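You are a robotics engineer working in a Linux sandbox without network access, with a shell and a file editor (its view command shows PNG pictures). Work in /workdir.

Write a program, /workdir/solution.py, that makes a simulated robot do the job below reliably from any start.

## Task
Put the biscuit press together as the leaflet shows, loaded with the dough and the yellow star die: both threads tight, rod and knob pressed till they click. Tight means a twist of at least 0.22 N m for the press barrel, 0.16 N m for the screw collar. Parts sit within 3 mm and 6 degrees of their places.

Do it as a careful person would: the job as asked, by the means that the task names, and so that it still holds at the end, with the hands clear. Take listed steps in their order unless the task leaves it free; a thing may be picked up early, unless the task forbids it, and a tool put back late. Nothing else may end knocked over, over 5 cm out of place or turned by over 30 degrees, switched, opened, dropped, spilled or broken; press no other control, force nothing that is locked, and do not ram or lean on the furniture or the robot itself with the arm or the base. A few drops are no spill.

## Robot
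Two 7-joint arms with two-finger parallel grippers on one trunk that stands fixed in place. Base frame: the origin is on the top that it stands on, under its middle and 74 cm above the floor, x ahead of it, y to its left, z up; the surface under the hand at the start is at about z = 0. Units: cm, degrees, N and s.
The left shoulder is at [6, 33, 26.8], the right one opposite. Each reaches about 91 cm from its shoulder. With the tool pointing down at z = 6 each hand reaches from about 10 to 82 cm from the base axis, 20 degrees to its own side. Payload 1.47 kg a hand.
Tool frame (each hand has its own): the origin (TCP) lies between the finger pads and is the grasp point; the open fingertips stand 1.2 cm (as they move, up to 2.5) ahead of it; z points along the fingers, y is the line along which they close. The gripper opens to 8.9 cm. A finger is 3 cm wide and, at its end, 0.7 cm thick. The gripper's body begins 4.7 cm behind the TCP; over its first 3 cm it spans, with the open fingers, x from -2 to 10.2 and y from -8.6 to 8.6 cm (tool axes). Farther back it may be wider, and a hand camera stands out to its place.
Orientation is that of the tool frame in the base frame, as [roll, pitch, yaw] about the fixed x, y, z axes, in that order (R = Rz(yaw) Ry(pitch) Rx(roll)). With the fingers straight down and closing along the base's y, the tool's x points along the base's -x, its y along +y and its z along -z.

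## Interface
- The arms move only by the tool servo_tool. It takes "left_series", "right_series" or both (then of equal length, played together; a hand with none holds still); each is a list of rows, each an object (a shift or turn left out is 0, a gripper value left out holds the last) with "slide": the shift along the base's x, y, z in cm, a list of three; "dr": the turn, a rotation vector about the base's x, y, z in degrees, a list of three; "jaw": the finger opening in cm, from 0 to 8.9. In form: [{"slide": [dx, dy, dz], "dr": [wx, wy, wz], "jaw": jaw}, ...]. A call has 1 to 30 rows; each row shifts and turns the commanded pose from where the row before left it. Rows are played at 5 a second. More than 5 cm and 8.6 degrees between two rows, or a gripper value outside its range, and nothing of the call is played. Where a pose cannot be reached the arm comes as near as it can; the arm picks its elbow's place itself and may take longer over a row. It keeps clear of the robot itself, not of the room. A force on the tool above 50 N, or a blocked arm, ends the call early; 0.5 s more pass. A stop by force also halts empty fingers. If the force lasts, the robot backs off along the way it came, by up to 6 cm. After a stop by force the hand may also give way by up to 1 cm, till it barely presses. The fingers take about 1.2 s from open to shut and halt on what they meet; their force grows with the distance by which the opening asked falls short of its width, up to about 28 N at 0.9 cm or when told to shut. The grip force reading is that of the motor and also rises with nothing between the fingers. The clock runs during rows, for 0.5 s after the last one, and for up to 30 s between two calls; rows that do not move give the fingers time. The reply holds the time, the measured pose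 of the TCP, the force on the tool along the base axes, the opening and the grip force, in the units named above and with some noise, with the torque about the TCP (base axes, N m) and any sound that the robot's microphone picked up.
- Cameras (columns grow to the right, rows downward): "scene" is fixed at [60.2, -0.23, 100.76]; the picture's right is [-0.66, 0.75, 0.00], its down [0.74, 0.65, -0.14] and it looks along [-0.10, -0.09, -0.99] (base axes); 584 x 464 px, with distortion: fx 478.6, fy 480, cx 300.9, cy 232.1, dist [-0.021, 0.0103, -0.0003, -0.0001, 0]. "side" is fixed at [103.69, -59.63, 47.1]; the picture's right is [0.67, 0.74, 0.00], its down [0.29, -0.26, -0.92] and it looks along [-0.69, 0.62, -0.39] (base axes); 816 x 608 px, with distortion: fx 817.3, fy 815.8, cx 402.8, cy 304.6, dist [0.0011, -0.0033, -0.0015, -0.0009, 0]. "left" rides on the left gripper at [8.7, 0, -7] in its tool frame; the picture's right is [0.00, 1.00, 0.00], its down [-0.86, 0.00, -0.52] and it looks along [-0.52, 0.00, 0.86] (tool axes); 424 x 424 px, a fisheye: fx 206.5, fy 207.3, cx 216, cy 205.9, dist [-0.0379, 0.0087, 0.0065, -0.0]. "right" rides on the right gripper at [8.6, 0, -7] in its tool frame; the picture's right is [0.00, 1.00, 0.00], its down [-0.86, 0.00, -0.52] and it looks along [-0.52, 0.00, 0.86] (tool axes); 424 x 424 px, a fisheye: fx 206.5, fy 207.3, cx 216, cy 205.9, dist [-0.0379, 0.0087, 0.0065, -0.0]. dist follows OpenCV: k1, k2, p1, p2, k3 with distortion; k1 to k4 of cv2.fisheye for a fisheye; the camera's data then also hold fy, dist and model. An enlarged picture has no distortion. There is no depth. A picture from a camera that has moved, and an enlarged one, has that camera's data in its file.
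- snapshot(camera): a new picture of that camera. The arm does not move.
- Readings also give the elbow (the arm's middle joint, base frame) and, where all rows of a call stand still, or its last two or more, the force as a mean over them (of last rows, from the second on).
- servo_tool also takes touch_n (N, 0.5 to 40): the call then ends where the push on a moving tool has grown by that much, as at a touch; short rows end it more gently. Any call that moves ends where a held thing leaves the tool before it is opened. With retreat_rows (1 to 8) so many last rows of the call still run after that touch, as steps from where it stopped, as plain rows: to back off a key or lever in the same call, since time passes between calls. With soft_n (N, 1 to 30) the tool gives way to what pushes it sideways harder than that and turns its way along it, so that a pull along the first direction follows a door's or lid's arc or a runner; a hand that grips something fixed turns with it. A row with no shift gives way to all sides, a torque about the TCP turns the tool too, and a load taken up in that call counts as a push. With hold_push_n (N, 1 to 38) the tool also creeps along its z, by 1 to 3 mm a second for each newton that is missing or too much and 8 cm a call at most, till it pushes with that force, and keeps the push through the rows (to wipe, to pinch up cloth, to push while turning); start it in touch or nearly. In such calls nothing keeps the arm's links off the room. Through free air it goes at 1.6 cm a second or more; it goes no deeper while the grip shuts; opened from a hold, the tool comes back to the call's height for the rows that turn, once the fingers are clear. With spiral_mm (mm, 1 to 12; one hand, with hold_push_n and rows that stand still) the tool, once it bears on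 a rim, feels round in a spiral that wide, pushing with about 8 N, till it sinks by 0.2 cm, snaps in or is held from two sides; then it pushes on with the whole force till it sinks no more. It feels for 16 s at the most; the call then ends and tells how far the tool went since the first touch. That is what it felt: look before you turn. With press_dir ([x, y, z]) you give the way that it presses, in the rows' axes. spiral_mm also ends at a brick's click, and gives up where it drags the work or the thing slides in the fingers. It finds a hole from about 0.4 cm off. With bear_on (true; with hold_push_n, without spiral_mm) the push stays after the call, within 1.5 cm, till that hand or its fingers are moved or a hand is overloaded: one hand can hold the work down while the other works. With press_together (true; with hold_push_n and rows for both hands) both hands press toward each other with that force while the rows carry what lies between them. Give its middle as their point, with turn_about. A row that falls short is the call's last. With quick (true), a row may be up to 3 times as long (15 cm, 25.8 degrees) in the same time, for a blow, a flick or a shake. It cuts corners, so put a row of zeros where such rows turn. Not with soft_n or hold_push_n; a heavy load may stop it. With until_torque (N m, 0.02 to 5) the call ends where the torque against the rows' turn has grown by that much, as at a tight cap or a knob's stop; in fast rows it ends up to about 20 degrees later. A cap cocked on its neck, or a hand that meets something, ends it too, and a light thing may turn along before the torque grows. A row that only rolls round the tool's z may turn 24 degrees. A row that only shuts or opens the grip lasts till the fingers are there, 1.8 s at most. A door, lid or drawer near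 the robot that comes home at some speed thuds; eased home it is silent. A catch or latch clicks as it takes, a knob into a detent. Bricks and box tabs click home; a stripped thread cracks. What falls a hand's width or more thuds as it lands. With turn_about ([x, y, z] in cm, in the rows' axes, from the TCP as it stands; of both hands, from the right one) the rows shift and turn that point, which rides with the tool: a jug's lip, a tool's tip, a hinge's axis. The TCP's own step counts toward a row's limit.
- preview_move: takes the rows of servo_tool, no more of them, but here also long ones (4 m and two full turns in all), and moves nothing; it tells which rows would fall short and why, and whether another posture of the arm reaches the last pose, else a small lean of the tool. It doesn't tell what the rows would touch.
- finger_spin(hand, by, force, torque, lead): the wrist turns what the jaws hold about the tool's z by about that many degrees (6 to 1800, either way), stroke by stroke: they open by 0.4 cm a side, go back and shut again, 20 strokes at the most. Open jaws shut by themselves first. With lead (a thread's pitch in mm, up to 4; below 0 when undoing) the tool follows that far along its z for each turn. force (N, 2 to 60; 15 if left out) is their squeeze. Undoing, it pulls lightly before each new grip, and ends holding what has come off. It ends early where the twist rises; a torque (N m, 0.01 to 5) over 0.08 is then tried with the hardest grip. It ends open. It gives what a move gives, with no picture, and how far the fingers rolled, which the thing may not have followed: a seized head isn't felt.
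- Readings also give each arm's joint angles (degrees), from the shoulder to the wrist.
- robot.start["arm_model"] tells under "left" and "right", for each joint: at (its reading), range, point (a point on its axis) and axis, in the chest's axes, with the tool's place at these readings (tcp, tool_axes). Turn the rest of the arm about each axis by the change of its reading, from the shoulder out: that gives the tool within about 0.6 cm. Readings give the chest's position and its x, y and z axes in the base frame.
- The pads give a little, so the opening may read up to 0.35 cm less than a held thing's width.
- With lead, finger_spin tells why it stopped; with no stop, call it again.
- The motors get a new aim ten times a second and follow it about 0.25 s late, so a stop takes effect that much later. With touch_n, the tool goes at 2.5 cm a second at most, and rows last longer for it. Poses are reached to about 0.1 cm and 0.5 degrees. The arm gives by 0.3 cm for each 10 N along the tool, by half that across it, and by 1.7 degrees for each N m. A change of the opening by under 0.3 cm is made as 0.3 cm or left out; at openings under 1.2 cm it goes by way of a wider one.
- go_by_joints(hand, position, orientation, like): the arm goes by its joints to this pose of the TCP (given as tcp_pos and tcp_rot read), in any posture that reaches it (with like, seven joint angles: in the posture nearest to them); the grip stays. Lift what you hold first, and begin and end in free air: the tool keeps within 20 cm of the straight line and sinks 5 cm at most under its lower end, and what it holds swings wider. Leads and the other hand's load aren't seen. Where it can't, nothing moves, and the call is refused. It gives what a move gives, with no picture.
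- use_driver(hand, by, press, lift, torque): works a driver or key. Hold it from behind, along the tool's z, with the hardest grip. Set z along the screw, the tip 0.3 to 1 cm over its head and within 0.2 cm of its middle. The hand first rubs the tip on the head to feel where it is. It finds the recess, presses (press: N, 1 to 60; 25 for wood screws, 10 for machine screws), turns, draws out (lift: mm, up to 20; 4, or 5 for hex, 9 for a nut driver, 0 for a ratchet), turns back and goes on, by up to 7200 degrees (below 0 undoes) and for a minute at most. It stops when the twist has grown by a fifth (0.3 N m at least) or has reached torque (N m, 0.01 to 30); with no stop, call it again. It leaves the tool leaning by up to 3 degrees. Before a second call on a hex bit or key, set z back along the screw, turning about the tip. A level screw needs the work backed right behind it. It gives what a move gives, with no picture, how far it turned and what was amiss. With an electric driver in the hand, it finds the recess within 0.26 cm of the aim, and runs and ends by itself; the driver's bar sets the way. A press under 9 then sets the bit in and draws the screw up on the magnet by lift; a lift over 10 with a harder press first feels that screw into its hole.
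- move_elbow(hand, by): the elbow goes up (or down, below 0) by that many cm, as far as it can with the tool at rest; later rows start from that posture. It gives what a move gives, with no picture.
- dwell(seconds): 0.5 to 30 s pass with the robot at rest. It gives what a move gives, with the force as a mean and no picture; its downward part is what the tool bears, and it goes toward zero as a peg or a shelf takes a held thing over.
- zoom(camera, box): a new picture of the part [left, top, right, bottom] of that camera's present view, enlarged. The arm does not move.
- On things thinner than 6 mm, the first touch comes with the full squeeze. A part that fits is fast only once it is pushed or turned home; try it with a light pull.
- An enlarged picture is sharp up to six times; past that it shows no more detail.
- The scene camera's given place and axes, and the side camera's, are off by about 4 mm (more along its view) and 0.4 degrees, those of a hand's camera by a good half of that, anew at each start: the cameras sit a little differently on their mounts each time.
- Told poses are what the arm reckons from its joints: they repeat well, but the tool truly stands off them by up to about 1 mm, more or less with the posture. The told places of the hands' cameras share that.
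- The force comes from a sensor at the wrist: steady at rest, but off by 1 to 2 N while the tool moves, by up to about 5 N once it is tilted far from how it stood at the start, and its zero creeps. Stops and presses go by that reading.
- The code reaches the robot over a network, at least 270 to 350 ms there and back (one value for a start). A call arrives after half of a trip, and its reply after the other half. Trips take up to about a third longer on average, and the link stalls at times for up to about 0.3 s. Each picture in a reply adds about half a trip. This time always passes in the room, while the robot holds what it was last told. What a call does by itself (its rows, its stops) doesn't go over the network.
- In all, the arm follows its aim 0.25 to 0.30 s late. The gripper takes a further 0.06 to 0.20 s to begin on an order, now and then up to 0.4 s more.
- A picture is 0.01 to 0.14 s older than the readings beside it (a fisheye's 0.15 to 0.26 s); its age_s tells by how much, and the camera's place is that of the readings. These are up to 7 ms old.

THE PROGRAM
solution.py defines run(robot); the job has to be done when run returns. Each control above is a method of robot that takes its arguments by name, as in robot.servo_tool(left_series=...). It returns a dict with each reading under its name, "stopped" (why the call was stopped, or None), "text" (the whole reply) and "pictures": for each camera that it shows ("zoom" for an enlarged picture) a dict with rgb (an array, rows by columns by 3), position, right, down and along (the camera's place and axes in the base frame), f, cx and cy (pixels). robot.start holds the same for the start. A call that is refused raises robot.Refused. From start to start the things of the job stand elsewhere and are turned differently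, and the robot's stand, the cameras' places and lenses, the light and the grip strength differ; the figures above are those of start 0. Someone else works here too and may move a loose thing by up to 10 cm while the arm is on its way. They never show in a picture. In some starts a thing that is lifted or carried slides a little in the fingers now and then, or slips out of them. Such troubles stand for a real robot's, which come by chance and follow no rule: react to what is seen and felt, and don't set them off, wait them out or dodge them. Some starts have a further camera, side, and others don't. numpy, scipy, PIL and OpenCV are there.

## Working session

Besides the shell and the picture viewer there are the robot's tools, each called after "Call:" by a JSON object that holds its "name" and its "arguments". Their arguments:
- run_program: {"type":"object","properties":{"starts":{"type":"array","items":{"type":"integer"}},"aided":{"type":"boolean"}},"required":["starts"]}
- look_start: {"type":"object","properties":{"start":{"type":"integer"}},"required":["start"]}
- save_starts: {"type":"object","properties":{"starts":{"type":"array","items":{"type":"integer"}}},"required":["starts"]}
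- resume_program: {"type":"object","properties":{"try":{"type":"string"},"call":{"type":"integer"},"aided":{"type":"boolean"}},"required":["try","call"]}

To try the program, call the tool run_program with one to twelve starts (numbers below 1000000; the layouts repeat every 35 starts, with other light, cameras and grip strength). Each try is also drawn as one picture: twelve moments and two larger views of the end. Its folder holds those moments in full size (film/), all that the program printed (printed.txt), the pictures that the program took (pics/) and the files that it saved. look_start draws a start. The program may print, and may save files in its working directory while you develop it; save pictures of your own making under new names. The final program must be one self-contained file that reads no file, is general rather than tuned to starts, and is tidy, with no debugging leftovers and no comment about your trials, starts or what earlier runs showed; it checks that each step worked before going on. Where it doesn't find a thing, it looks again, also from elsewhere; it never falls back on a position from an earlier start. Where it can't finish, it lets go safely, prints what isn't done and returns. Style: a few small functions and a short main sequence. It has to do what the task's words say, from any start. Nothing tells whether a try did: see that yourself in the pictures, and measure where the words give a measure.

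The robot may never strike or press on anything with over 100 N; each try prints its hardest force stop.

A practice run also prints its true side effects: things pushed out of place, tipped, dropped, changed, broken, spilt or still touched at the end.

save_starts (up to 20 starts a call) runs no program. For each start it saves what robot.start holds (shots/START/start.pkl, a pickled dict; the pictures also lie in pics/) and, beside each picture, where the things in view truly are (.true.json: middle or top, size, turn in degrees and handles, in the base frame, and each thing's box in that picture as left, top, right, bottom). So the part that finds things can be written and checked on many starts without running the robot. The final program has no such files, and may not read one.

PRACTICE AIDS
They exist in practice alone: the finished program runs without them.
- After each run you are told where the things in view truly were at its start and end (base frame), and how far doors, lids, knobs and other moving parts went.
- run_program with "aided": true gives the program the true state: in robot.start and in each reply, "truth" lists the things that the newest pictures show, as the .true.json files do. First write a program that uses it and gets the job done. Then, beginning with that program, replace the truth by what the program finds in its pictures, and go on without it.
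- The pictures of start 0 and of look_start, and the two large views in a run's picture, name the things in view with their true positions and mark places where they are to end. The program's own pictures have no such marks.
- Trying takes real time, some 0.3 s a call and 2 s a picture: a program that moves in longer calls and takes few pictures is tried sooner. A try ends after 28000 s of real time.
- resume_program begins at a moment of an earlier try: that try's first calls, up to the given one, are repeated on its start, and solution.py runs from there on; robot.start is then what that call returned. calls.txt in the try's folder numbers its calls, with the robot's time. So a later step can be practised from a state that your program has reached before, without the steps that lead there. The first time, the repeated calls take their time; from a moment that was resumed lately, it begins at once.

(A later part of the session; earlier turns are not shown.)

```bash
cd /workdir && wc -l p1_geo.py p2_see.py p3_arm.py p4_job.py dbg.py sim.py && cat p1_geo.py
```

```text
  215 p1_geo.py
  272 p2_see.py
  274 p3_arm.py
  502 p4_job.py
   82 dbg.py
   33 sim.py
 1378 total
"""Assembles the biscuit press. Units are cm, degrees and N; poses are 4 x 4 matrices."""
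from collections import namedtuple
from functools import cache
from itertools import pairwise, product

import cv2
import numpy as np
from scipy.spatial.distance import cdist
from scipy.spatial.transform import Rotation

X, Y, Z = np.eye(3)


class Setback(Exception):
    """A step went wrong in a way that a fresh look and another attempt may mend."""


# ---------------------------------------------------------------- geometry

def unit(v):
    return np.asarray(v, float) / np.linalg.norm(v)


def heading(azimuth, tilt=90):
    a, t = np.radians([azimuth, tilt])
    return np.array([np.cos(a) * np.sin(t), np.sin(a) * np.sin(t), np.cos(t)])


def angle(a, b):
    return np.degrees(np.arccos(np.clip(unit(a) @ unit(b), -1, 1)))


def frame(origin, z=Z, x=(1, 1e-3, 2e-3)):
    y = unit(np.cross(z, x))
    return np.vstack([np.c_[np.cross(y, unit(z)), y, unit(z), origin], [0, 0, 0, 1]])


def shift(v):
    return frame(v, Z, X)


def turn(degrees, about=(0, 0, 0)):
    """Turn by a rotation vector about a point."""
    pose = np.eye(4)
    pose[:3, :3] = Rotation.from_rotvec(degrees, degrees=True).as_matrix()
    pose[:3, 3] = about - pose[:3, :3] @ about
    return pose


def swing(a, b, about):
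    """The shortest turn about a point that takes one direction to another."""
    return turn(unit(np.cross(a, b) + 1e-9) * angle(a, b), about)


def turn_between(a, b):
    return Rotation.from_matrix(b[:3, :3] @ a[:3, :3].T).as_rotvec(degrees=True)


def to_world(pose, points):
    return np.asarray(points, float) @ pose[:3, :3].T + pose[:3, 3]


def to_local(pose, points):
    return (points - pose[:3, 3]) @ pose[:3, :3]


class Round:
    """A solid of revolution about z, made of coloured stretches from one (r, z) to the next."""

    def __init__(self, stretches, colours):
        self.stretches, self.colours = np.array(stretches, float), np.array(colours)
        self.corners = np.unique(self.stretches.reshape(-1, 2), axis=0)
        self.radius, self.height = self.corners.max(0)
        self.middle = Z * self.height / 2
        self.reach = np.hypot(self.radius, self.height / 2)
        self.colour = "red" if "red" in colours else colours[-1]
        self.mark = Z * self.stretches[self.colours == self.colour, :, 1].mean()

    def cast(self, eye, rays):
        """How many ray lengths away each ray meets the surface, and the colour there."""
        start = self.stretches[:, 0]
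        dr, dz = (self.stretches[:, 1] - start).T
        dz = np.where(abs(dz) < 1e-3, 1e-3, dz)
        r0, r1 = start[:, 0] + dr / dz * (eye[2] - start[:, 1]), dr / dz * rays[:, 2:]
        a = (rays[:, :2] ** 2).sum(1)[:, None] - r1 ** 2 + 1e-12
        b = (rays[:, :2] @ eye[:2])[:, None] - r0 * r1
        square = b * b - a * (eye[:2] @ eye[:2] - r0 ** 2)
        t = (-b + np.sqrt(abs(square)) * [[[-1]], [[1]]]) / a
        along = (eye[2] + t * rays[:, 2:] - start[:, 1]) / dz
        t = np.where((square > 0) & (t > 0) & (abs(along - .5) <= .5), t, np.inf).min(0)
        return t.min(1), self.colours[t.argmin(1)]

    def edges(self, eye, step):
        """Points and tangents along the rims and the two side contours."""
        points, tangents = [], []
        for r, z in self.corners[self.corners[:, 0] > 0]:
            a = np.linspace(0, 2 * np.pi, max(10, int(6.3 * r / step)), endpoint=False)
            points.append(np.c_[r * np.cos(a), r * np.sin(a), 0 * a + z])
            tangents.append(np.c_[-np.sin(a), np.cos(a), 0 * a])
        for (r0, z0), (r1, z1) in self.stretches:
            if z1 - z0 < step:
                continue
            graze = (r0 + (r1 - r0) / (z1 - z0) * (eye[2] - z0)) / (np.hypot(*eye[:2]) + 1e-6)
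            for side in (-1, 1) if abs(graze) < 1 else ():
                out = heading(np.degrees(np.arctan2(eye[1], eye[0]) + side * np.arccos(graze)))
                line = out * (r1 - r0) + Z * (z1 - z0)
                part = np.arange(step / 2, z1 - z0, step)[:, None] / (z1 - z0)
                points.append(out * r0 + Z * z0 + part * line)
                tangents.append(np.tile(unit(line), (len(part), 1)))
        return np.vstack(points), np.vstack(tangents)

    def distance(self, points):
        """Distance to the outer surface, below 0 inside."""
        r, z = np.hypot(points[:, :1], points[:, 1:2]), points[:, 2:]
        walls = self.stretches[self.stretches[:, 1, 1] > self.stretches[:, 0, 1]]
        gaps = np.array([r - walls[:, :, 0].mean(1), np.maximum(walls[:, 0, 1] - z, z - walls[:, 1, 1])])
        return (np.linalg.norm(gaps.clip(0), axis=0) + gaps.max(0).clip(None, 0)).min(1)


def lathe(outline, colours):
    return Round(list(zip(outline, outline[1:])), np.resize(colours.split(), len(outline) - 1))


def stack(heights):
    """The named parts on one axis, each at its height."""
    return Round(np.vstack([SHAPES[name].stretches + [0, z] for name, z in heights.items()]),
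                 np.concatenate([SHAPES[name].colours for name in heights]))


class Box:
    """A box between two corners."""

    def __init__(self, low, high, colour="board"):
        self.low, self.high = np.sort([low, high], axis=0).astype(float)
        self.colour, self.colours = colour, np.array([colour])
        self.middle = self.mark = (self.low + self.high) / 2
        self.reach = np.linalg.norm(self.high - self.middle)

    def cast(self, eye, rays):
        t = (np.array([self.low, self.high])[:, None] - eye) / (rays + 1e-9)
        near, far = t.min(0).max(1), t.max(0).min(1)
        return np.where((near < far) & (near > 0), near, np.inf), self.colours.repeat(len(rays))

    def edges(self, eye=None, step=1.0):
        points, tangents = [], []
        for k in range(3):
            lines = [np.linspace(a, b, 2 + (i == k) * int((b - a) / step))
                     for i, (a, b) in enumerate(zip(self.low, self.high))]
            points += product(*lines)
            tangents += [np.eye(3)[k]] * 4 * len(lines[k])
        return np.array(points), np.array(tangents)

    def distance(self, points):
        gaps = np.maximum(self.low - points, points - self.high)
        return np.linalg.norm(gaps.clip(0), axis=1) + gaps.max(1).clip(None, 0)


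class Balls:
    """Balls about points."""

    def __init__(self, centres, radii):
        self.centres, self.radii, self.middle = centres, radii, centres.mean(0)
        self.reach = (np.linalg.norm(centres - self.middle, axis=1) + radii).max()

    def distance(self, points):
        return (cdist(points, self.centres) - self.radii).min(1)


class Thing:
    """A shape at a pose."""

    def __init__(self, shape, pose, score=0.0):
        self.shape, self.pose, self.score = shape, pose, score
        self.foot, self.axis = pose[:3, 3], pose[:3, 2]
        self.middle = to_world(pose, shape.middle)

    def moved(self, motion):
        return Thing(self.shape, motion @ self.pose, self.score)

    def cast(self, eye, rays):
        return self.shape.cast(to_local(self.pose, eye), rays @ self.pose[:3, :3])

    def distance(self, points):
        return self.shape.distance(to_local(self.pose, points))


# ---------------------------------------------------------------- what there is

DIE = [(0, 0), (2.4, 0), (2.5, .1), (2.5, .6), (2.4, .7), (0, .7)]
SHAPES = {
    "leaflet": Box((-30.5, -21, -.3), (0, 21, 0), "white"),
    "board": Box((-12.5, -9.5, 0), (12.5, 9.5, 1)),
    "peg": lathe([(0, 0), (.45, 0), (.45, 2), (0, 2)], "board"),
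    "socket": lathe([(0, 0), (1.4, 0), (1.4, 2.4), (.69, 2.4), (.69, 0)], "board"),
    "die": lathe(DIE, "yellow"),
    "blue die": lathe(DIE, "blue"),
    "pink die": lathe(DIE, "pink"),
    "barrel": lathe([(2.2, 0), (2.5, 0), (2.5, 1.8), (2.5, 8.7), (2.5, 10.5), (2.2, 10.5), (2.2, 8.7),
                     (2.2, 1.8), (2.2, 0)], "white white any red red red any white"),
    "ring": lathe([(2, 0), (3.6, 0), (3.6, .25), (2.9, 1.4), (2.9, 3.4), (2.7, 3.4), (2.55, 3.25),
                   (2.55, 1.4), (2, 1.4), (2, 0)], "red"),
    "collar": lathe([(2.55, 0), (2.9, 0), (2.9, 1.8), (1.2, 1.8), (1.2, 2.5), (.56, 2.5), (.56, 1.4),
                     (2.55, 1.4), (2.55, 0)], "red"),
    "knob": lathe([(.4, 0), (1.05, 0), (1.05, 1.6), (2, 1.6), (2, 2.6), (1.2, 3.1), (0, 3.2), (0, 1.3),
                   (.4, 1.3), (.4, 0)], "red"),
    "piston": lathe([(0, 0), (2.02, 0), (2.15, .13), (2.15, 1.2), (1, 1.2), (1, 3.6), (.72, 3.6),
                     (.52, 3.4), (.52, 2), (0, 2)], "white"),
    "dough": lathe([(0, 0), (1.85, 0), (2.05, .2), (2.05, 6), (1.85, 6.2), (0, 6.2)], "dough"),
    "spring": lathe([(0, 0), (.85, 0), (.85, 5.6), (0, 5.6)], "coil"),
    "rod": lathe([(0, 0), (.5, 0), (.5, 9.2), (.35, 9.2), (.35, 10.5), (0, 10.5)], "any any metal any metal"),
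}
STANDING_ROD = stack({"socket": 0, "rod": 0})
# The tilts in which a part can come to rest, the likeliest first; all others only stand upright.
RESTS = {"barrel": (90, 0, 180), "collar": (0, 18, 180, 90), "knob": (0, 180, 60, 90), "piston": (0, 22, 110),
         "dough": (0, 90), "spring": (0, 90), "rod": (0, 90), "die": (0, 15)}
```

```bash
cd /workdir && cat p2_see.py
```

```text
# ---------------------------------------------------------------- seeing

# Each colour is bounded by lines p * violet + q * cool > limit, measured from the table's own tint.
COLOURS = {
    "red": [(1, 0, .35), (0, -1, 0)],
    "pink": [(1, 0, .28), (0, 1, .04), (.8, -1, 0)],
    "blue": [(0, 1, .62)],
    "yellow": [(-1, 0, .3)],
    "dough": [(-3, 0, .15), (1, 0, -.3)],
    "white": [(0, 1, .3), (0, -1, -.62), (-1, 0, -.3)],
    "metal": [(0, 1, .27), (-1, 0, -.35)],
    "coil": [(2, 1, .36), (-1, 0, -.35)],
    "wood": [(0, -1, -.2), (0, 1, -.2), (1, 0, -.12), (-1, 0, -.12)],
    "board": [(0, 2, .15), (0, -1, -.28)],
}
TABLE = np.array([(8, -58, -1), (70, 52, 9)])    # where things may be
WAYS = 8                                        # edge directions told apart
LAYER = {colour: WAYS + k for k, colour in enumerate(COLOURS)}


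def chroma(rgb):
    r, g, b = np.log(rgb + 4).transpose(2, 0, 1)
    return np.array([r + b - 2 * g, b - r])


def table_tint(rgb):
    violet, cool = chroma(cv2.GaussianBlur(rgb.astype(np.float32), (0, 0), 1.5))
    wood = (abs(violet + .13) < .12) & (abs(cool + .5) < .25)
    return np.array([np.median(violet[wood]), np.percentile(cool[wood], 40)])


def colour_map(rgb, tint, name, scale):
    violet, cool = chroma(rgb) - tint[:, None, None]
    margin = np.min([p * violet + q * cool - limit for p, q, limit in COLOURS[name]], axis=0)
    share = (.5 + margin / .16).clip(0, 1).astype(np.float32)
    if name == "coil" and scale > 8:            # grey and finely striped, with the gaps filled in
        disc = cv2.getStructuringElement(cv2.MORPH_ELLIPSE, (int(.7 * scale + 1.5) | 1,) * 2)
        shade = np.log(rgb + 8)
        stripes = np.linalg.norm(shade - cv2.GaussianBlur(shade, (0, 0), max(.06 * scale, 1.2)), axis=2)
        share, stripes = (cv2.morphologyEx(m, cv2.MORPH_CLOSE, disc) for m in (share, stripes))
        share = np.minimum(share, (cv2.morphologyEx(stripes, cv2.MORPH_OPEN, disc) * 14 - .5).clip(0))
    return share


class View:
    """An undistorted picture of what lies round a point, and what hides things in it."""

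    def __init__(self, picture, tint, point, screens=(), slack=(.03, .03)):
        self.axes = np.array([picture["right"], picture["down"], picture["along"]])
        self.eye, self.f = np.array(picture["position"]), picture["f"]
        self.centre = np.array([picture["cx"], picture["cy"]])
        self.screens, self.slack = screens, np.array(slack)
        self.scale = self.f / (self.axes[2] @ (point - self.eye))
        self.rgb = cv2.GaussianBlur(picture["rgb"].astype(np.float32), (0, 0), .7)
        self.shrink = min(1, 10 / self.scale)
        self.coil = colour_map(self.rgb, tint, "coil", self.scale)
        small, coil = (cv2.GaussianBlur(cv2.resize(m, None, fx=self.shrink, fy=self.shrink,
                                                   interpolation=cv2.INTER_AREA), (0, 0), .5)
                       for m in (self.rgb, self.coil))
        gx, gy = (cv2.Sobel(np.log(small + 8), -1, *k) / 8 for k in ((1, 0), (0, 1)))
        ways = [np.linalg.norm(gx * np.cos(a) + gy * np.sin(a), axis=2) for a in np.arange(WAYS) * np.pi / WAYS]
        ways = (ways - .6 * np.roll(ways, WAYS // 2, axis=0)).clip(0) ** 2
        hues = [coil if c == "coil" else colour_map(small, tint, c, 0) for c in COLOURS]
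        self.layers = np.array([*(ways / (ways + .035 ** 2)), *hues], np.float32)

    def pixels(self, points):
        local = (points - self.eye) @ self.axes.T
        return self.f * local[..., :2] / local[..., 2:] + self.centre

    def rays(self, pixels):
        return np.c_[(pixels - self.centre) / self.f, np.ones(len(pixels))] @ self.axes

    def at_height(self, pixels, z):
        rays = self.rays(np.atleast_2d(pixels))
        return self.eye + rays * (z - self.eye[2]) / rays[:, 2:]

    def shows(self, points, screens):
        """Which of the points are in the picture with none of the screens in front of them."""
        pixels = self.pixels(points)
        shown = ((pixels > 2) & (pixels < np.array(self.rgb.shape[1::-1]) - 3)).all(1)
        for thing in screens:
            shown &= thing.cast(self.eye, points - self.eye)[0] > 1 - .06 * self.scale / self.f
        return shown

    def before(self, thing):
        """The other things that may stand in front of this one."""
        sight = unit(thing.middle - self.eye)
        return [other for other in self.screens if other.shape is not thing.shape and
                np.linalg.norm(np.cross(other.middle - self.eye, sight)) < other.shape.reach + thing.shape.reach]

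    def table_top(self):
        """The outline, in pixels, of all the wood that the picture shows."""
        wood = cv2.erode(np.uint8(self.layers[LAYER["wood"]] > .5), np.ones((7, 7)))
        _, labels, stats, _ = cv2.connectedComponentsWithStats(cv2.dilate(wood, np.ones((7, 7))))
        large = np.flatnonzero(stats[:, cv2.CC_STAT_AREA] > wood.sum() / 10)
        pixels = cv2.findNonZero(np.uint8(np.isin(labels, large) & (labels > 0)))
        return np.zeros((1, 2)) if pixels is None else cv2.convexHull(pixels)[:, 0] / self.shrink

    def edges(self, thing, step):
        """The thing's visible edge points, their pixels and the edges' normals in the picture."""
        points, tangents = thing.shape.edges(to_local(thing.pose, self.eye), step)
        points, tangents = to_world(thing.pose, points), tangents @ thing.pose[:3, :3].T
        shown = self.shows(points, [thing, *self.before(thing)])
        pixels = self.pixels(points[shown])
        normals = (self.pixels(points[shown] + .01 * tangents[shown]) - pixels) @ [[0, 1], [-1, 0]]
        return points[shown], pixels, normals / (np.linalg.norm(normals, axis=1)[:, None] + 1e-9)

    def match(self, thing, within=0.0):
        """The thing slid level, by that many cm at most, to where it looks most like the picture."""
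        shape, home = thing.shape, self.pixels(thing.middle)
        _, rim, normals = self.edges(thing, shape.reach / 8)
        way = np.round(np.arctan2(normals[:, 1], normals[:, 0]) * WAYS / np.pi).astype(int) % WAYS
        grid = home + (np.mgrid[-13:14, -13:14].reshape(2, -1).T * shape.reach / 11
                       * self.f / (self.axes[2] @ (thing.middle - self.eye)))
        depth, colour = thing.cast(self.eye, self.rays(grid))
        inside = np.isfinite(depth)
        beside = cv2.dilate(inside.reshape(27, 27).astype(np.uint8), np.ones((3, 3))).ravel() > inside
        depth[~inside] = self.axes[2] @ (thing.middle - self.eye)
        shown = self.shows(self.eye + self.rays(grid) * depth[:, None], self.before(thing))
        tinted = inside & shown & (colour != "any")
        if len(rim) < 8:
            return Thing(shape, thing.pose)
        span = int(within * self.scale * self.shrink)
        steps = np.mgrid[-span:span + 1, -span:span + 1].reshape(2, -1).T

        def mean(layer, pixels, default=0.0):
            u, v = np.round((pixels.T + .5) * self.shrink - .5).astype(int)
            height, width = self.layers.shape[1:]
            index = ((layer * height + v) * width + u)[:, None] + steps @ [1, width]
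            return (self.layers.take(index, mode="clip").sum(0) + 2 * default) / (len(u) + 2)

        hue = (mean(np.array([LAYER[c] for c in colour[tinted]], int), grid[tinted], .7)
               - .6 * mean(LAYER[shape.colour], grid[beside & shown]))
        edge = hue if shape.colour == "coil" else mean(way, rim)
        scores = np.sqrt(edge.clip(0) * hue.clip(0)) * min(1, 2 * shown[inside].mean() if inside.any() else 0)
        best = scores.argmax()
        place = self.at_height(home + steps[best] / self.shrink, thing.middle[2])[0]
        return Thing(shape, shift(place - thing.middle) @ thing.pose, float(scores[best]))

    def misfit(self, thing, within):
        """For each edge point: how far off the picture's edge lies, and how much that counts."""
        points, pixels, normals = self.edges(thing, thing.shape.reach / 20)
        if len(points) == 0:
            return points, pixels, normals, np.zeros(0), np.zeros(0)
        image = 5 * self.coil if thing.shape.colour == "coil" else np.sqrt(self.rgb)
        span = max(within * self.scale, 2.0)
        offsets = np.linspace(-span, span, 21)
        ahead, behind = (cv2.remap(image, np.float32(pixels[:, None] + (offsets + s)[:, None] * normals[:, None]),
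                                   None, cv2.INTER_LINEAR, borderMode=cv2.BORDER_REPLICATE)
                         for s in np.array([1, -1]) * max(span / 10, 1))
        contrast = np.linalg.norm(np.atleast_3d(ahead - behind), axis=2)
        peak = (contrast[:, 1:-1] >= np.maximum(contrast[:, :-2], contrast[:, 2:])) * contrast[:, 1:-1]
        best = (np.sqrt(peak) * np.exp(-(offsets[1:-1] / span) ** 2)).argmax(1)
        before, top, after = (contrast[np.arange(len(best)), best + k] for k in range(3))
        fine = ((after - before) / (2 * (2 * top - before - after) + 1e-6)).clip(-1, 1)
        off, noise = offsets[best + 1] + fine * span / 10, max(span / 3, .7)
        sure = 1 - 1 / (1 + (peak.max(1).clip(None, top) / .5) ** 2)
        return points, pixels, normals, off, np.sqrt(sure / (noise ** 2 + off ** 2) * min(1, 100 / len(off)))

    def offset(self, thing, within):
        """Like misfit, for the thing as a whole."""
        found, home = self.match(thing, within), self.pixels(thing.middle)
        weight = np.full(2, found.score * 10 / self.scale)
        return np.tile(thing.middle, (2, 1)), np.tile(home, (2, 1)), np.eye(2), self.pixels(found.middle) - home, weight


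def fit(thing, views, loose=(1, 1, 1, 15, 15, 15), within=.5):
    """The thing shifted and turned so that its edges lie on those of all the views.

    Each view may be off sideways, downward and in scale by its own slack.
    """
    sigma = np.r_[loose, np.ravel([[*view.slack, .015] for view in views])]
    state, first = np.zeros(len(sigma)), thing
    for span in [None, *np.geomspace(max(.4, thing.shape.reach / 14), .08, 8)]:
        rows, gaps = [np.diag(1 / sigma)], [-state / sigma]
        for k, view in enumerate(views):
            own = slice(6 + 3 * k, 9 + 3 * k)
            slips = np.c_[view.axes[:2].T, view.eye - thing.middle]
            seen = thing.moved(shift(slips @ state[own]))
            points, pixels, normals, off, weight = view.misfit(seen, span) if span else view.offset(seen, within)
            pull = np.c_[normals * view.f, -((pixels - view.centre) * normals).sum(1)] @ view.axes
            pull /= (points - view.eye) @ view.axes[2:].T
            row = np.zeros((len(points), len(sigma)))
            row[:, :6], row[:, own] = np.c_[pull, np.radians(np.cross(points - seen.middle, pull))], pull @ slips
            rows.append(row * weight[:, None])
            gaps.append(off * weight)
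        state += np.linalg.lstsq(np.vstack(rows), np.concatenate(gaps), rcond=None)[0]
        thing = first.moved(shift(state[:3]) @ turn(state[3:6], first.middle))
    thing.score = np.mean([view.match(thing.moved(shift(slip[:2] @ view.axes[:2])), .11).score
                           for view, slip in zip(views, state[6:].reshape(-1, 3))])
    return thing


def polish(thing, view, pivots, steps=(8, 4)):
    """The thing swung about its middle, and slid a little, for as long as it matches better."""
    thing = view.match(thing, .5)
    for step in steps:
        for _ in range(4):
            best = max((view.match(thing.moved(turn(sign * step * pivot, thing.middle)), .4)
                        for pivot in pivots for sign in (-1, 1)), key=score)
            if best.score < thing.score + .005:
                break
            thing = best
    return thing


def score(thing):
    return thing.score


def outline(thing, step=.7):
    return to_world(thing.pose, thing.shape.edges(9 * X, step)[0])


def rest_poses(name, shape, tilt):
    """The thing at that tilt, turned every way, at the height where it is likely to rest."""
    if name == "leaflet":
        return [Thing(shape, turn(a * Z) @ turn(60.5 * Y)) for a in range(-9, 10, 3)]
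    if name == "board":
        return [Thing(shape, turn(a * Z)) for a in range(-28, 29, 4)]
    if name == "rod" and tilt == 0:
        return [Thing(STANDING_ROD, shift(Z))]
    floor = 2 if "die" in name else .5 * (name != "press")
    things = [Thing(shape, frame(0 * Z, heading(a, tilt))) for a in range(0, 360, 15 if tilt % 180 else 360)]
    return [thing.moved(shift(Z * (floor - outline(thing)[:, 2].min()))) for thing in things]


def blobs(view, shape, count, screens=()):
    """The points on the table where the shape's colour gathers most, in patches of about its size."""
    share = view.layers[LAYER[shape.colour]]
    pixels = (np.mgrid[:share.shape[0], :share.shape[1]][::-1].reshape(2, -1).T + .5) / view.shrink - .5
    places = view.at_height(pixels, 2.0)
    top = cv2.fillConvexPoly(np.zeros(share.shape), np.int32(view.table_top() * view.shrink), 1).ravel()
    within = top * ((places > TABLE[0]) & (places < TABLE[1])).all(1)
    size = getattr(shape, "radius", shape.reach / 1.5) * view.scale * view.shrink
    share = (cv2.GaussianBlur(share * within.reshape(share.shape), (0, 0), .6 * size)
             - isinstance(shape, Round) * cv2.GaussianBlur(share, (0, 0), 2 * size))
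    peaks = np.flatnonzero((share == cv2.dilate(share, np.ones((int(size) + 2,) * 2))) & (share > .08))
    places = places[peaks[np.argsort(-share.flat[peaks])]]
    return places[view.shows(places, screens)][:count]


def search(poses, view, point, within):
    """The best match among the poses, each with its colour about where the point is seen."""
    pixel, marks = view.pixels(point), [to_world(thing.pose, thing.shape.mark) for thing in poses]
    return max((view.match(thing.moved(shift(view.at_height(pixel, mark[2])[0] - mark)), within)
                for thing, mark in zip(poses, marks)), key=score)


def recognise(name, shape, views, point, within=2.5):
    """The thing with its colour near that point, resting in the way that fits the views best."""
    view, tilts, fits = views[-1], RESTS.get(name, (0,)), []
    found = [search(rest_poses(name, shape, tilt), view, point, within) for tilt in tilts]
    for rank, (thing, tilt) in enumerate(zip(found, tilts)):
        if thing.score >= max(map(score, found)) - .25:
            sway = 8 if tilt % 180 else .01
            if tilt % 180:
                thing = polish(thing, view, [Z, unit(np.cross(Z, thing.axis))])
            fits.append((fit(thing, views, (1, 1, .7, sway, sway, sway)), .03 * rank + .03 * (rank > 1)))
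    return max(fits, key=lambda found: found[0].score - found[1])[0]


def find_flat(name, view):
    """Fits of the leaflet or a board, one for each patch of its colour, the best first."""
    shape, found = SHAPES[name], []
    for point in blobs(view, shape, 3):
        best = max((search(rest_poses(name, shape, 0), view, point + np.r_[step, 0] * shape.reach / 3,
                           1 + shape.reach / 4) for step in product((-1, 0, 1), repeat=2)), key=score)
        found.append(fit(polish(best, view, [Z], (1,)), [view], (2, 2, .01, .01, .01, 3)))
    return sorted(found, key=score, reverse=True)
```

```bash
cd /workdir && cat p3_arm.py
```

```text
# ---------------------------------------------------------------- the robot

SIDE = {"left": 1, "right": -1}
OTHER = {"left": "right", "right": "left"}
WIDE = 8.9
PAD = 1.55                                      # half a finger's width


def fingertip(jaw):
    """How far the fingertips stand ahead of the TCP at that opening."""
    return np.sqrt(5.47 ** 2 - (jaw / 2 - .95) ** 2) - 3


def gripper(pose, jaw):
    """The gripper as boxes; the first six are its fingers."""
    y, z = jaw / 2, fingertip(jaw)
    boxes = [Box((-PAD, s * (y + a), z - b), (PAD, s * (y + c), z - d)) for s in (-1, 1)
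             for a, b, c, d in ((0, 4.4, .7, 0), (.7, 4.4, 1.3, 1.1), (0, 6.5, 2.8, 3.6))]
    boxes += [Box((-2, -y - 4.4, -9), (2.8, y + 4.4, -4.6)), Box((-3.8, -4.5, -15), (3.8, 4.5, -8.5)),
              Box((-5.5, -1.6, -12.3), (-3.2, 1.6, -8.5)), Box((7.5, -1.6, -10.4), (11.1, 1.6, -6.8)),
              Box((3.7, -1, -13), (8.5, 1, -9))]
    return [Thing(box, pose) for box in boxes]


@cache
def gripper_points(jaw):
    """Points all over the gripper's surface, in the tool's frame."""
    points = []
    for k, part in enumerate(gripper(np.eye(4), jaw)):
        box, step = part.shape, .8 if k < 6 else 1.3
        grid = np.array([*product(*(np.linspace(a, b, 2 + int((b - a) / step)) for a, b in zip(box.low, box.high)))])
        points.append(grid[box.distance(grid) > -1e-6])
    return np.vstack(points)


def clearance(points, things, radii=0.0):
    """The least gap between balls at the points and the things, as far as it is under 4 cm."""
    gaps = [4.0]
    for thing in things:
        near = np.linalg.norm(points - thing.middle, axis=1) - radii < thing.shape.reach + 4
        if near.any():
            gaps.append((thing.distance(points[near]) - (radii + 0 * near)[near]).min())
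    return min(gaps)


def camera_pose(picture):
    return frame(picture["position"], picture["along"], picture["right"])


class Arm:
    """One arm's kinematics and bulk."""

    def __init__(self, start, hand):
        model, self.side = start["arm_model"][hand], SIDE[hand]
        chest = np.vstack([np.c_[np.transpose(start["chest axes"]), start["chest position"]], [0, 0, 0, 1]])
        self.zero, (self.low, self.high) = np.array(model["at"]), np.transpose(model["range"])
        self.points, self.axes = to_world(chest, model["point"]), np.array(model["axis"]) @ chest[:3, :3].T
        self.tool = chest @ frame(model["tcp"], model["tool_axes"][2], model["tool_axes"][0])

    def forward(self, joints):
        """The tool's pose, and a point and the direction of each joint's axis."""
        turns = Rotation.from_rotvec(self.axes * (joints - self.zero)[:, None], degrees=True).as_matrix()
        pose, points, axes = np.eye(4), [], []
        for point, axis, rotation in zip(self.points, self.axes, turns):
            points.append(pose[:3, :3] @ point + pose[:3, 3])
            axes.append(pose[:3, :3] @ axis)
            pose[:3, :3] = pose[:3, :3] @ rotation
            pose[:3, 3] = points[-1] - pose[:3, :3] @ point
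        return pose @ self.tool, np.array(points), np.array(axes)

    def inverse(self, goal, joints):
        """Joints that reach the goal with the third left as it is, or None."""
        joints = np.array(joints, float)
        for _ in range(20):
            pose, points, axes = self.forward(joints)
            error = np.r_[(goal - pose)[:3, 3] / 30, np.radians(turn_between(pose, goal))]
            if abs(error).max() < .002:
                joints[::2] = (joints[::2] + 180) % 360 - 180
                return joints if (joints > self.low + 8).all() and (joints < self.high - 8).all() else None
            slopes = np.vstack([np.cross(axes, pose[:3, 3] - points).T / 30, axes.T]) * [1, 1, 0, 1, 1, 1, 1]
            step = slopes.T @ np.linalg.solve(slopes @ slopes.T + 1e-4 * np.eye(6), error)
            joints += np.degrees(step) * min(1, .6 / abs(step).max())
        return None

    def postures(self, goal):
        """Joints that reach the goal with room to spare, the easiest first."""
        x, y, _ = to_world(goal, -27 * Z) - self.points[0]
        bearing = np.degrees(np.arctan2(y, x)) * self.axes[0, 2]
        for elbow, roll in product((0, -35, 35), (0, -90, 90)):
            joints = self.inverse(goal, [bearing, 0, elbow, 110, roll, 70, 0])
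            if joints is not None and self.at_ease(joints):
                yield joints

    @staticmethod
    def at_ease(joints):
        return (abs(joints - [40, 0, 0, 92, 0, 75, 0]) < [85, 60, 90, 68, 135, 90, 130]).all()

    def balls(self, joints):
        """Centres and radii of balls that cover the links."""
        pose, p, a = self.forward(joints)
        inner, outer = -7 * self.side * a[1], 8 * self.side * a[5]
        links = [(p[1], p[2], 5.5), (p[3] - 6 * a[3], p[3] + 6 * a[3], 5.5), (p[3], p[5], 5.5), (p[5], p[6], 5),
                 (p[6] - 8 * pose[:3, 2], to_world(pose, -18 * Z), 4.8),
                 (p[1] + inner, p[1] + inner + 14 * unit(p[2] - p[1]), 4.7),
                 (p[5] + outer, p[5] + outer + 16 * unit(p[3] - p[5]), 4)]
        return (np.vstack([np.linspace(start, end, 8) for start, end, _ in links]),
                np.repeat([radius for *_, radius in links], 8))


class Rig:
    """The robot with its newest readings, and what it knows of the things round it."""

    def __init__(self, robot):
        self.robot, self.reading, self.cameras = robot, robot.start, robot.start["pictures"]
        self.arms = {hand: Arm(robot.start, hand) for hand in SIDE}
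        self.tints = {camera: table_tint(picture["rgb"]) for camera, picture in self.cameras.items()}
        self.mounts = {hand: np.linalg.inv(self.pose(hand)) @ camera_pose(self.cameras[hand]) for hand in SIDE}
        self.drift = np.zeros(3)                # how far the scene camera stands off its told place
        self.floors = [Thing(Box((-50, -90, -9), (90, 90, 0)), np.eye(4))]
        self.fixtures, self.wall = [], 46.0
        self.things = {}                        # what is loose on the table, by name
        self.held = {}                          # for a hand, the name of its part and the part in the tool's frame
        self.built = {"ring": 0.0}              # the parts of the press and their heights

    def call(self, control, **arguments):
        try:
            reply = getattr(self.robot, control)(**arguments)
        except self.robot.Refused as refusal:
            raise Setback(f"{control} was refused: {refusal}") from None
        if "left_tcp_pos" in reply:
            self.reading = reply
        return reply

    def read(self, hand, name):
        return np.array(self.reading[f"{hand}_{name}"])

    def pose(self, hand):
        rotation = Rotation.from_euler("xyz", self.read(hand, "tcp_rot"), degrees=True).as_matrix()
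        return frame(self.read(hand, "tcp_pos"), rotation[:, 2], rotation[:, 0])

    def jaw(self, hand):
        return round(float(self.read(hand, "opening")), 1)

    def load(self, hand):
        return self.held[hand][1].moved(self.pose(hand))

    def tool(self, hand):
        """The gripper and what it holds."""
        return gripper(self.pose(hand), self.jaw(hand)) + ([self.load(hand)] if hand in self.held else [])

    def loose(self, without):
        return [thing for name, thing in self.things.items() if name not in without]

    def look(self, camera, points, margin, without=(), slack=(.03, .03)):
        """An enlarged picture of the points and what lies within the margin round them."""
        data, points = self.cameras[camera], np.atleast_2d(points)
        local = to_local(self.pose(camera) @ self.mounts[camera] if camera in SIDE else camera_pose(data), points)
        off = np.linalg.norm(local[:, :2], axis=1) + 1e-6
        spread = np.arctan2(off, local[:, 2]) / off if camera in SIDE else 1 / local[:, 2]
        pixels = data["f"] * spread[:, None] * local[:, :2] + [data["cx"], data["cy"]]
        border = data["f"] * margin / np.linalg.norm(local, axis=1)[:, None]
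        low, high, size = (pixels - border).min(0), (pixels + border).max(0), np.array(data["rgb"].shape[1::-1])
        half = size / 2 * np.clip(((high - low) / size).max(), 1 / 6, 1)
        centre = np.clip((low + high) / 2, half, size - half)
        picture = self.call("zoom", camera=camera, box=[*centre - half, *centre + half])["pictures"]["zoom"]
        picture = {**picture, "position": picture["position"] + self.drift * (camera == "scene")}
        screens = self.loose(without) + self.fixtures[:1] + self.tool("left") + self.tool("right")
        return View(picture, self.tints[camera], points.mean(0), screens, slack)

    def body(self, hand, joints=None):
        joints = self.read(hand, "joint angles") if joints is None else joints
        return Thing(Balls(*self.arms[hand].balls(joints)), np.eye(4))

    def around(self, hand, without=()):
        """All that this arm may run into."""
        return self.floors + self.fixtures + self.loose(without) + self.tool(OTHER[hand]) + [self.body(OTHER[hand])]

    def gap(self, hand, joints, things):
        """The least gap between the things and the arm with its gripper and load."""
        points = [gripper_points(self.jaw(hand))] + ([outline(self.held[hand][1])] if hand in self.held else [])
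        return min(self.arm_gap(hand, joints, things),
                   clearance(to_world(self.arms[hand].forward(joints)[0], np.vstack(points)), things))

    def arm_gap(self, hand, joints, things):
        centres, radii = self.arms[hand].balls(joints)
        return clearance(centres, things, radii)

    def posture(self, hand, poses, things):
        """Joints for the first pose from which the arm can go on through the others, or None."""
        for first in self.arms[hand].postures(poses[0]):
            joints = first
            for pose in poses:
                joints = self.arms[hand].inverse(pose, joints)
                if joints is None or not Arm.at_ease(joints) or self.arm_gap(hand, joints, things) < 1.5:
                    break
            else:
                return first
        return None

    def route(self, hand, end):
        """Joints to pass, from the present ones to the last, on a way through free air."""
        arm, start, things = self.arms[hand], self.read(hand, "joint angles"), self.around(hand)
        need = min(2.5, self.gap(hand, start, things) - .3, self.gap(hand, end, things) - .3)
        for height, home in product((0, 26, 38, 48), (False, True)):
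            poses = [arm.forward(joints)[0] for joints in (start, end)]
            raised = [arm.inverse(shift(Z * (height - pose[2, 3])) @ pose, joints) if pose[2, 3] < height - 2 else None
                      for pose, joints in zip(poses, (start, end))]
            middle = next(arm.postures(self.station(hand, max(height, 32))), None) if home else None
            route = [joints for joints in (start, raised[0], middle, raised[1], end) if joints is not None]
            if all(self.gap(hand, joints, things) > need for a, b in pairwise(route)
                   for joints in np.linspace(a, b, 3 + int(abs(b - a).max() / 4))[1:]):
                return route
        raise Setback("there is no free way for the arm")

    def travel(self, hand, goal, joints=None):
        """Goes to a pose by the joints, round whatever is in the way."""
        joints = self.posture(hand, [goal], self.around(hand)) if joints is None else joints
        if joints is None:
            raise Setback("a pose is out of reach")
        stops = [stop for a, b in pairwise(self.route(hand, joints))
                 for stop in np.linspace(a, b, 2 + int(abs(b - a).max() / 100))[1:]]
        for stop in stops:
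            pose = goal if stop is stops[-1] else self.arms[hand].forward(stop)[0]
            reply = self.call("go_by_joints", hand=hand, position=list(pose[:3, 3]), like=list(stop),
                              orientation=list(Rotation.from_matrix(pose[:3, :3]).as_euler("xyz", degrees=True)))
            if reply["stopped"]:
                raise Setback(reply["stopped"])

    def station(self, hand, height=32):
        """Where the hand waits, out of the scene camera's way."""
        return frame([35, SIDE[hand] * min(38, self.wall - 15 if hand == "left" else 38), height], -Z, X)

    def park(self, hand):
        if abs(self.pose(hand) - self.station(hand)).max() > .5:
            self.travel(hand, self.station(hand))

    def follow(self, hand, poses, **options):
        """Plays a row for each pose; tells why it stopped early, if it did."""
        rows = [{"slide": list((b - a)[:3, 3]), "dr": list(turn_between(a, b))}
                for a, b in pairwise([self.pose(hand), *poses])]
        for k in range(0, len(rows), 30):
            stopped = self.call("servo_tool", **{f"{hand}_series": rows[k:k + 30]}, **options)["stopped"]
            if stopped:
                return stopped
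        return None

    def feel(self, hand, goal, pace, **options):
        """Goes straight to a pose, by that many cm a row; tells why it stopped early, if it did."""
        start = self.pose(hand)
        slide, spin = (goal - start)[:3, 3], turn_between(start, goal)
        count = 1 + int(max(np.linalg.norm(slide) / pace, np.linalg.norm(spin) / 6))
        return self.follow(hand, [shift(slide * part) @ turn(spin * part, start[:3, 3]) @ start
                                  for part in np.linspace(0, 1, count + 1)[1:]], **options)

    def move(self, hand, goal, pace=2.0, **options):
        stopped = self.feel(hand, goal, pace, **options)
        if stopped:
            raise Setback(stopped)

    def slide(self, hand, by, pace=2.0):
        self.move(hand, shift(by) @ self.pose(hand), pace)

    def back_off(self, hand, by):
        self.slide(hand, -by * self.pose(hand)[:3, 2])

    def set_jaw(self, hand, jaw):
        self.call("servo_tool", **{f"{hand}_series": [{"jaw": float(min(jaw, WIDE))}]})

    def wrench(self, hand):
        """The force on the resting tool, and the torque about its TCP."""
        self.call("dwell", seconds=.5)
        return np.array([self.read(hand, "ft_force"), self.read(hand, "moment")])
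```

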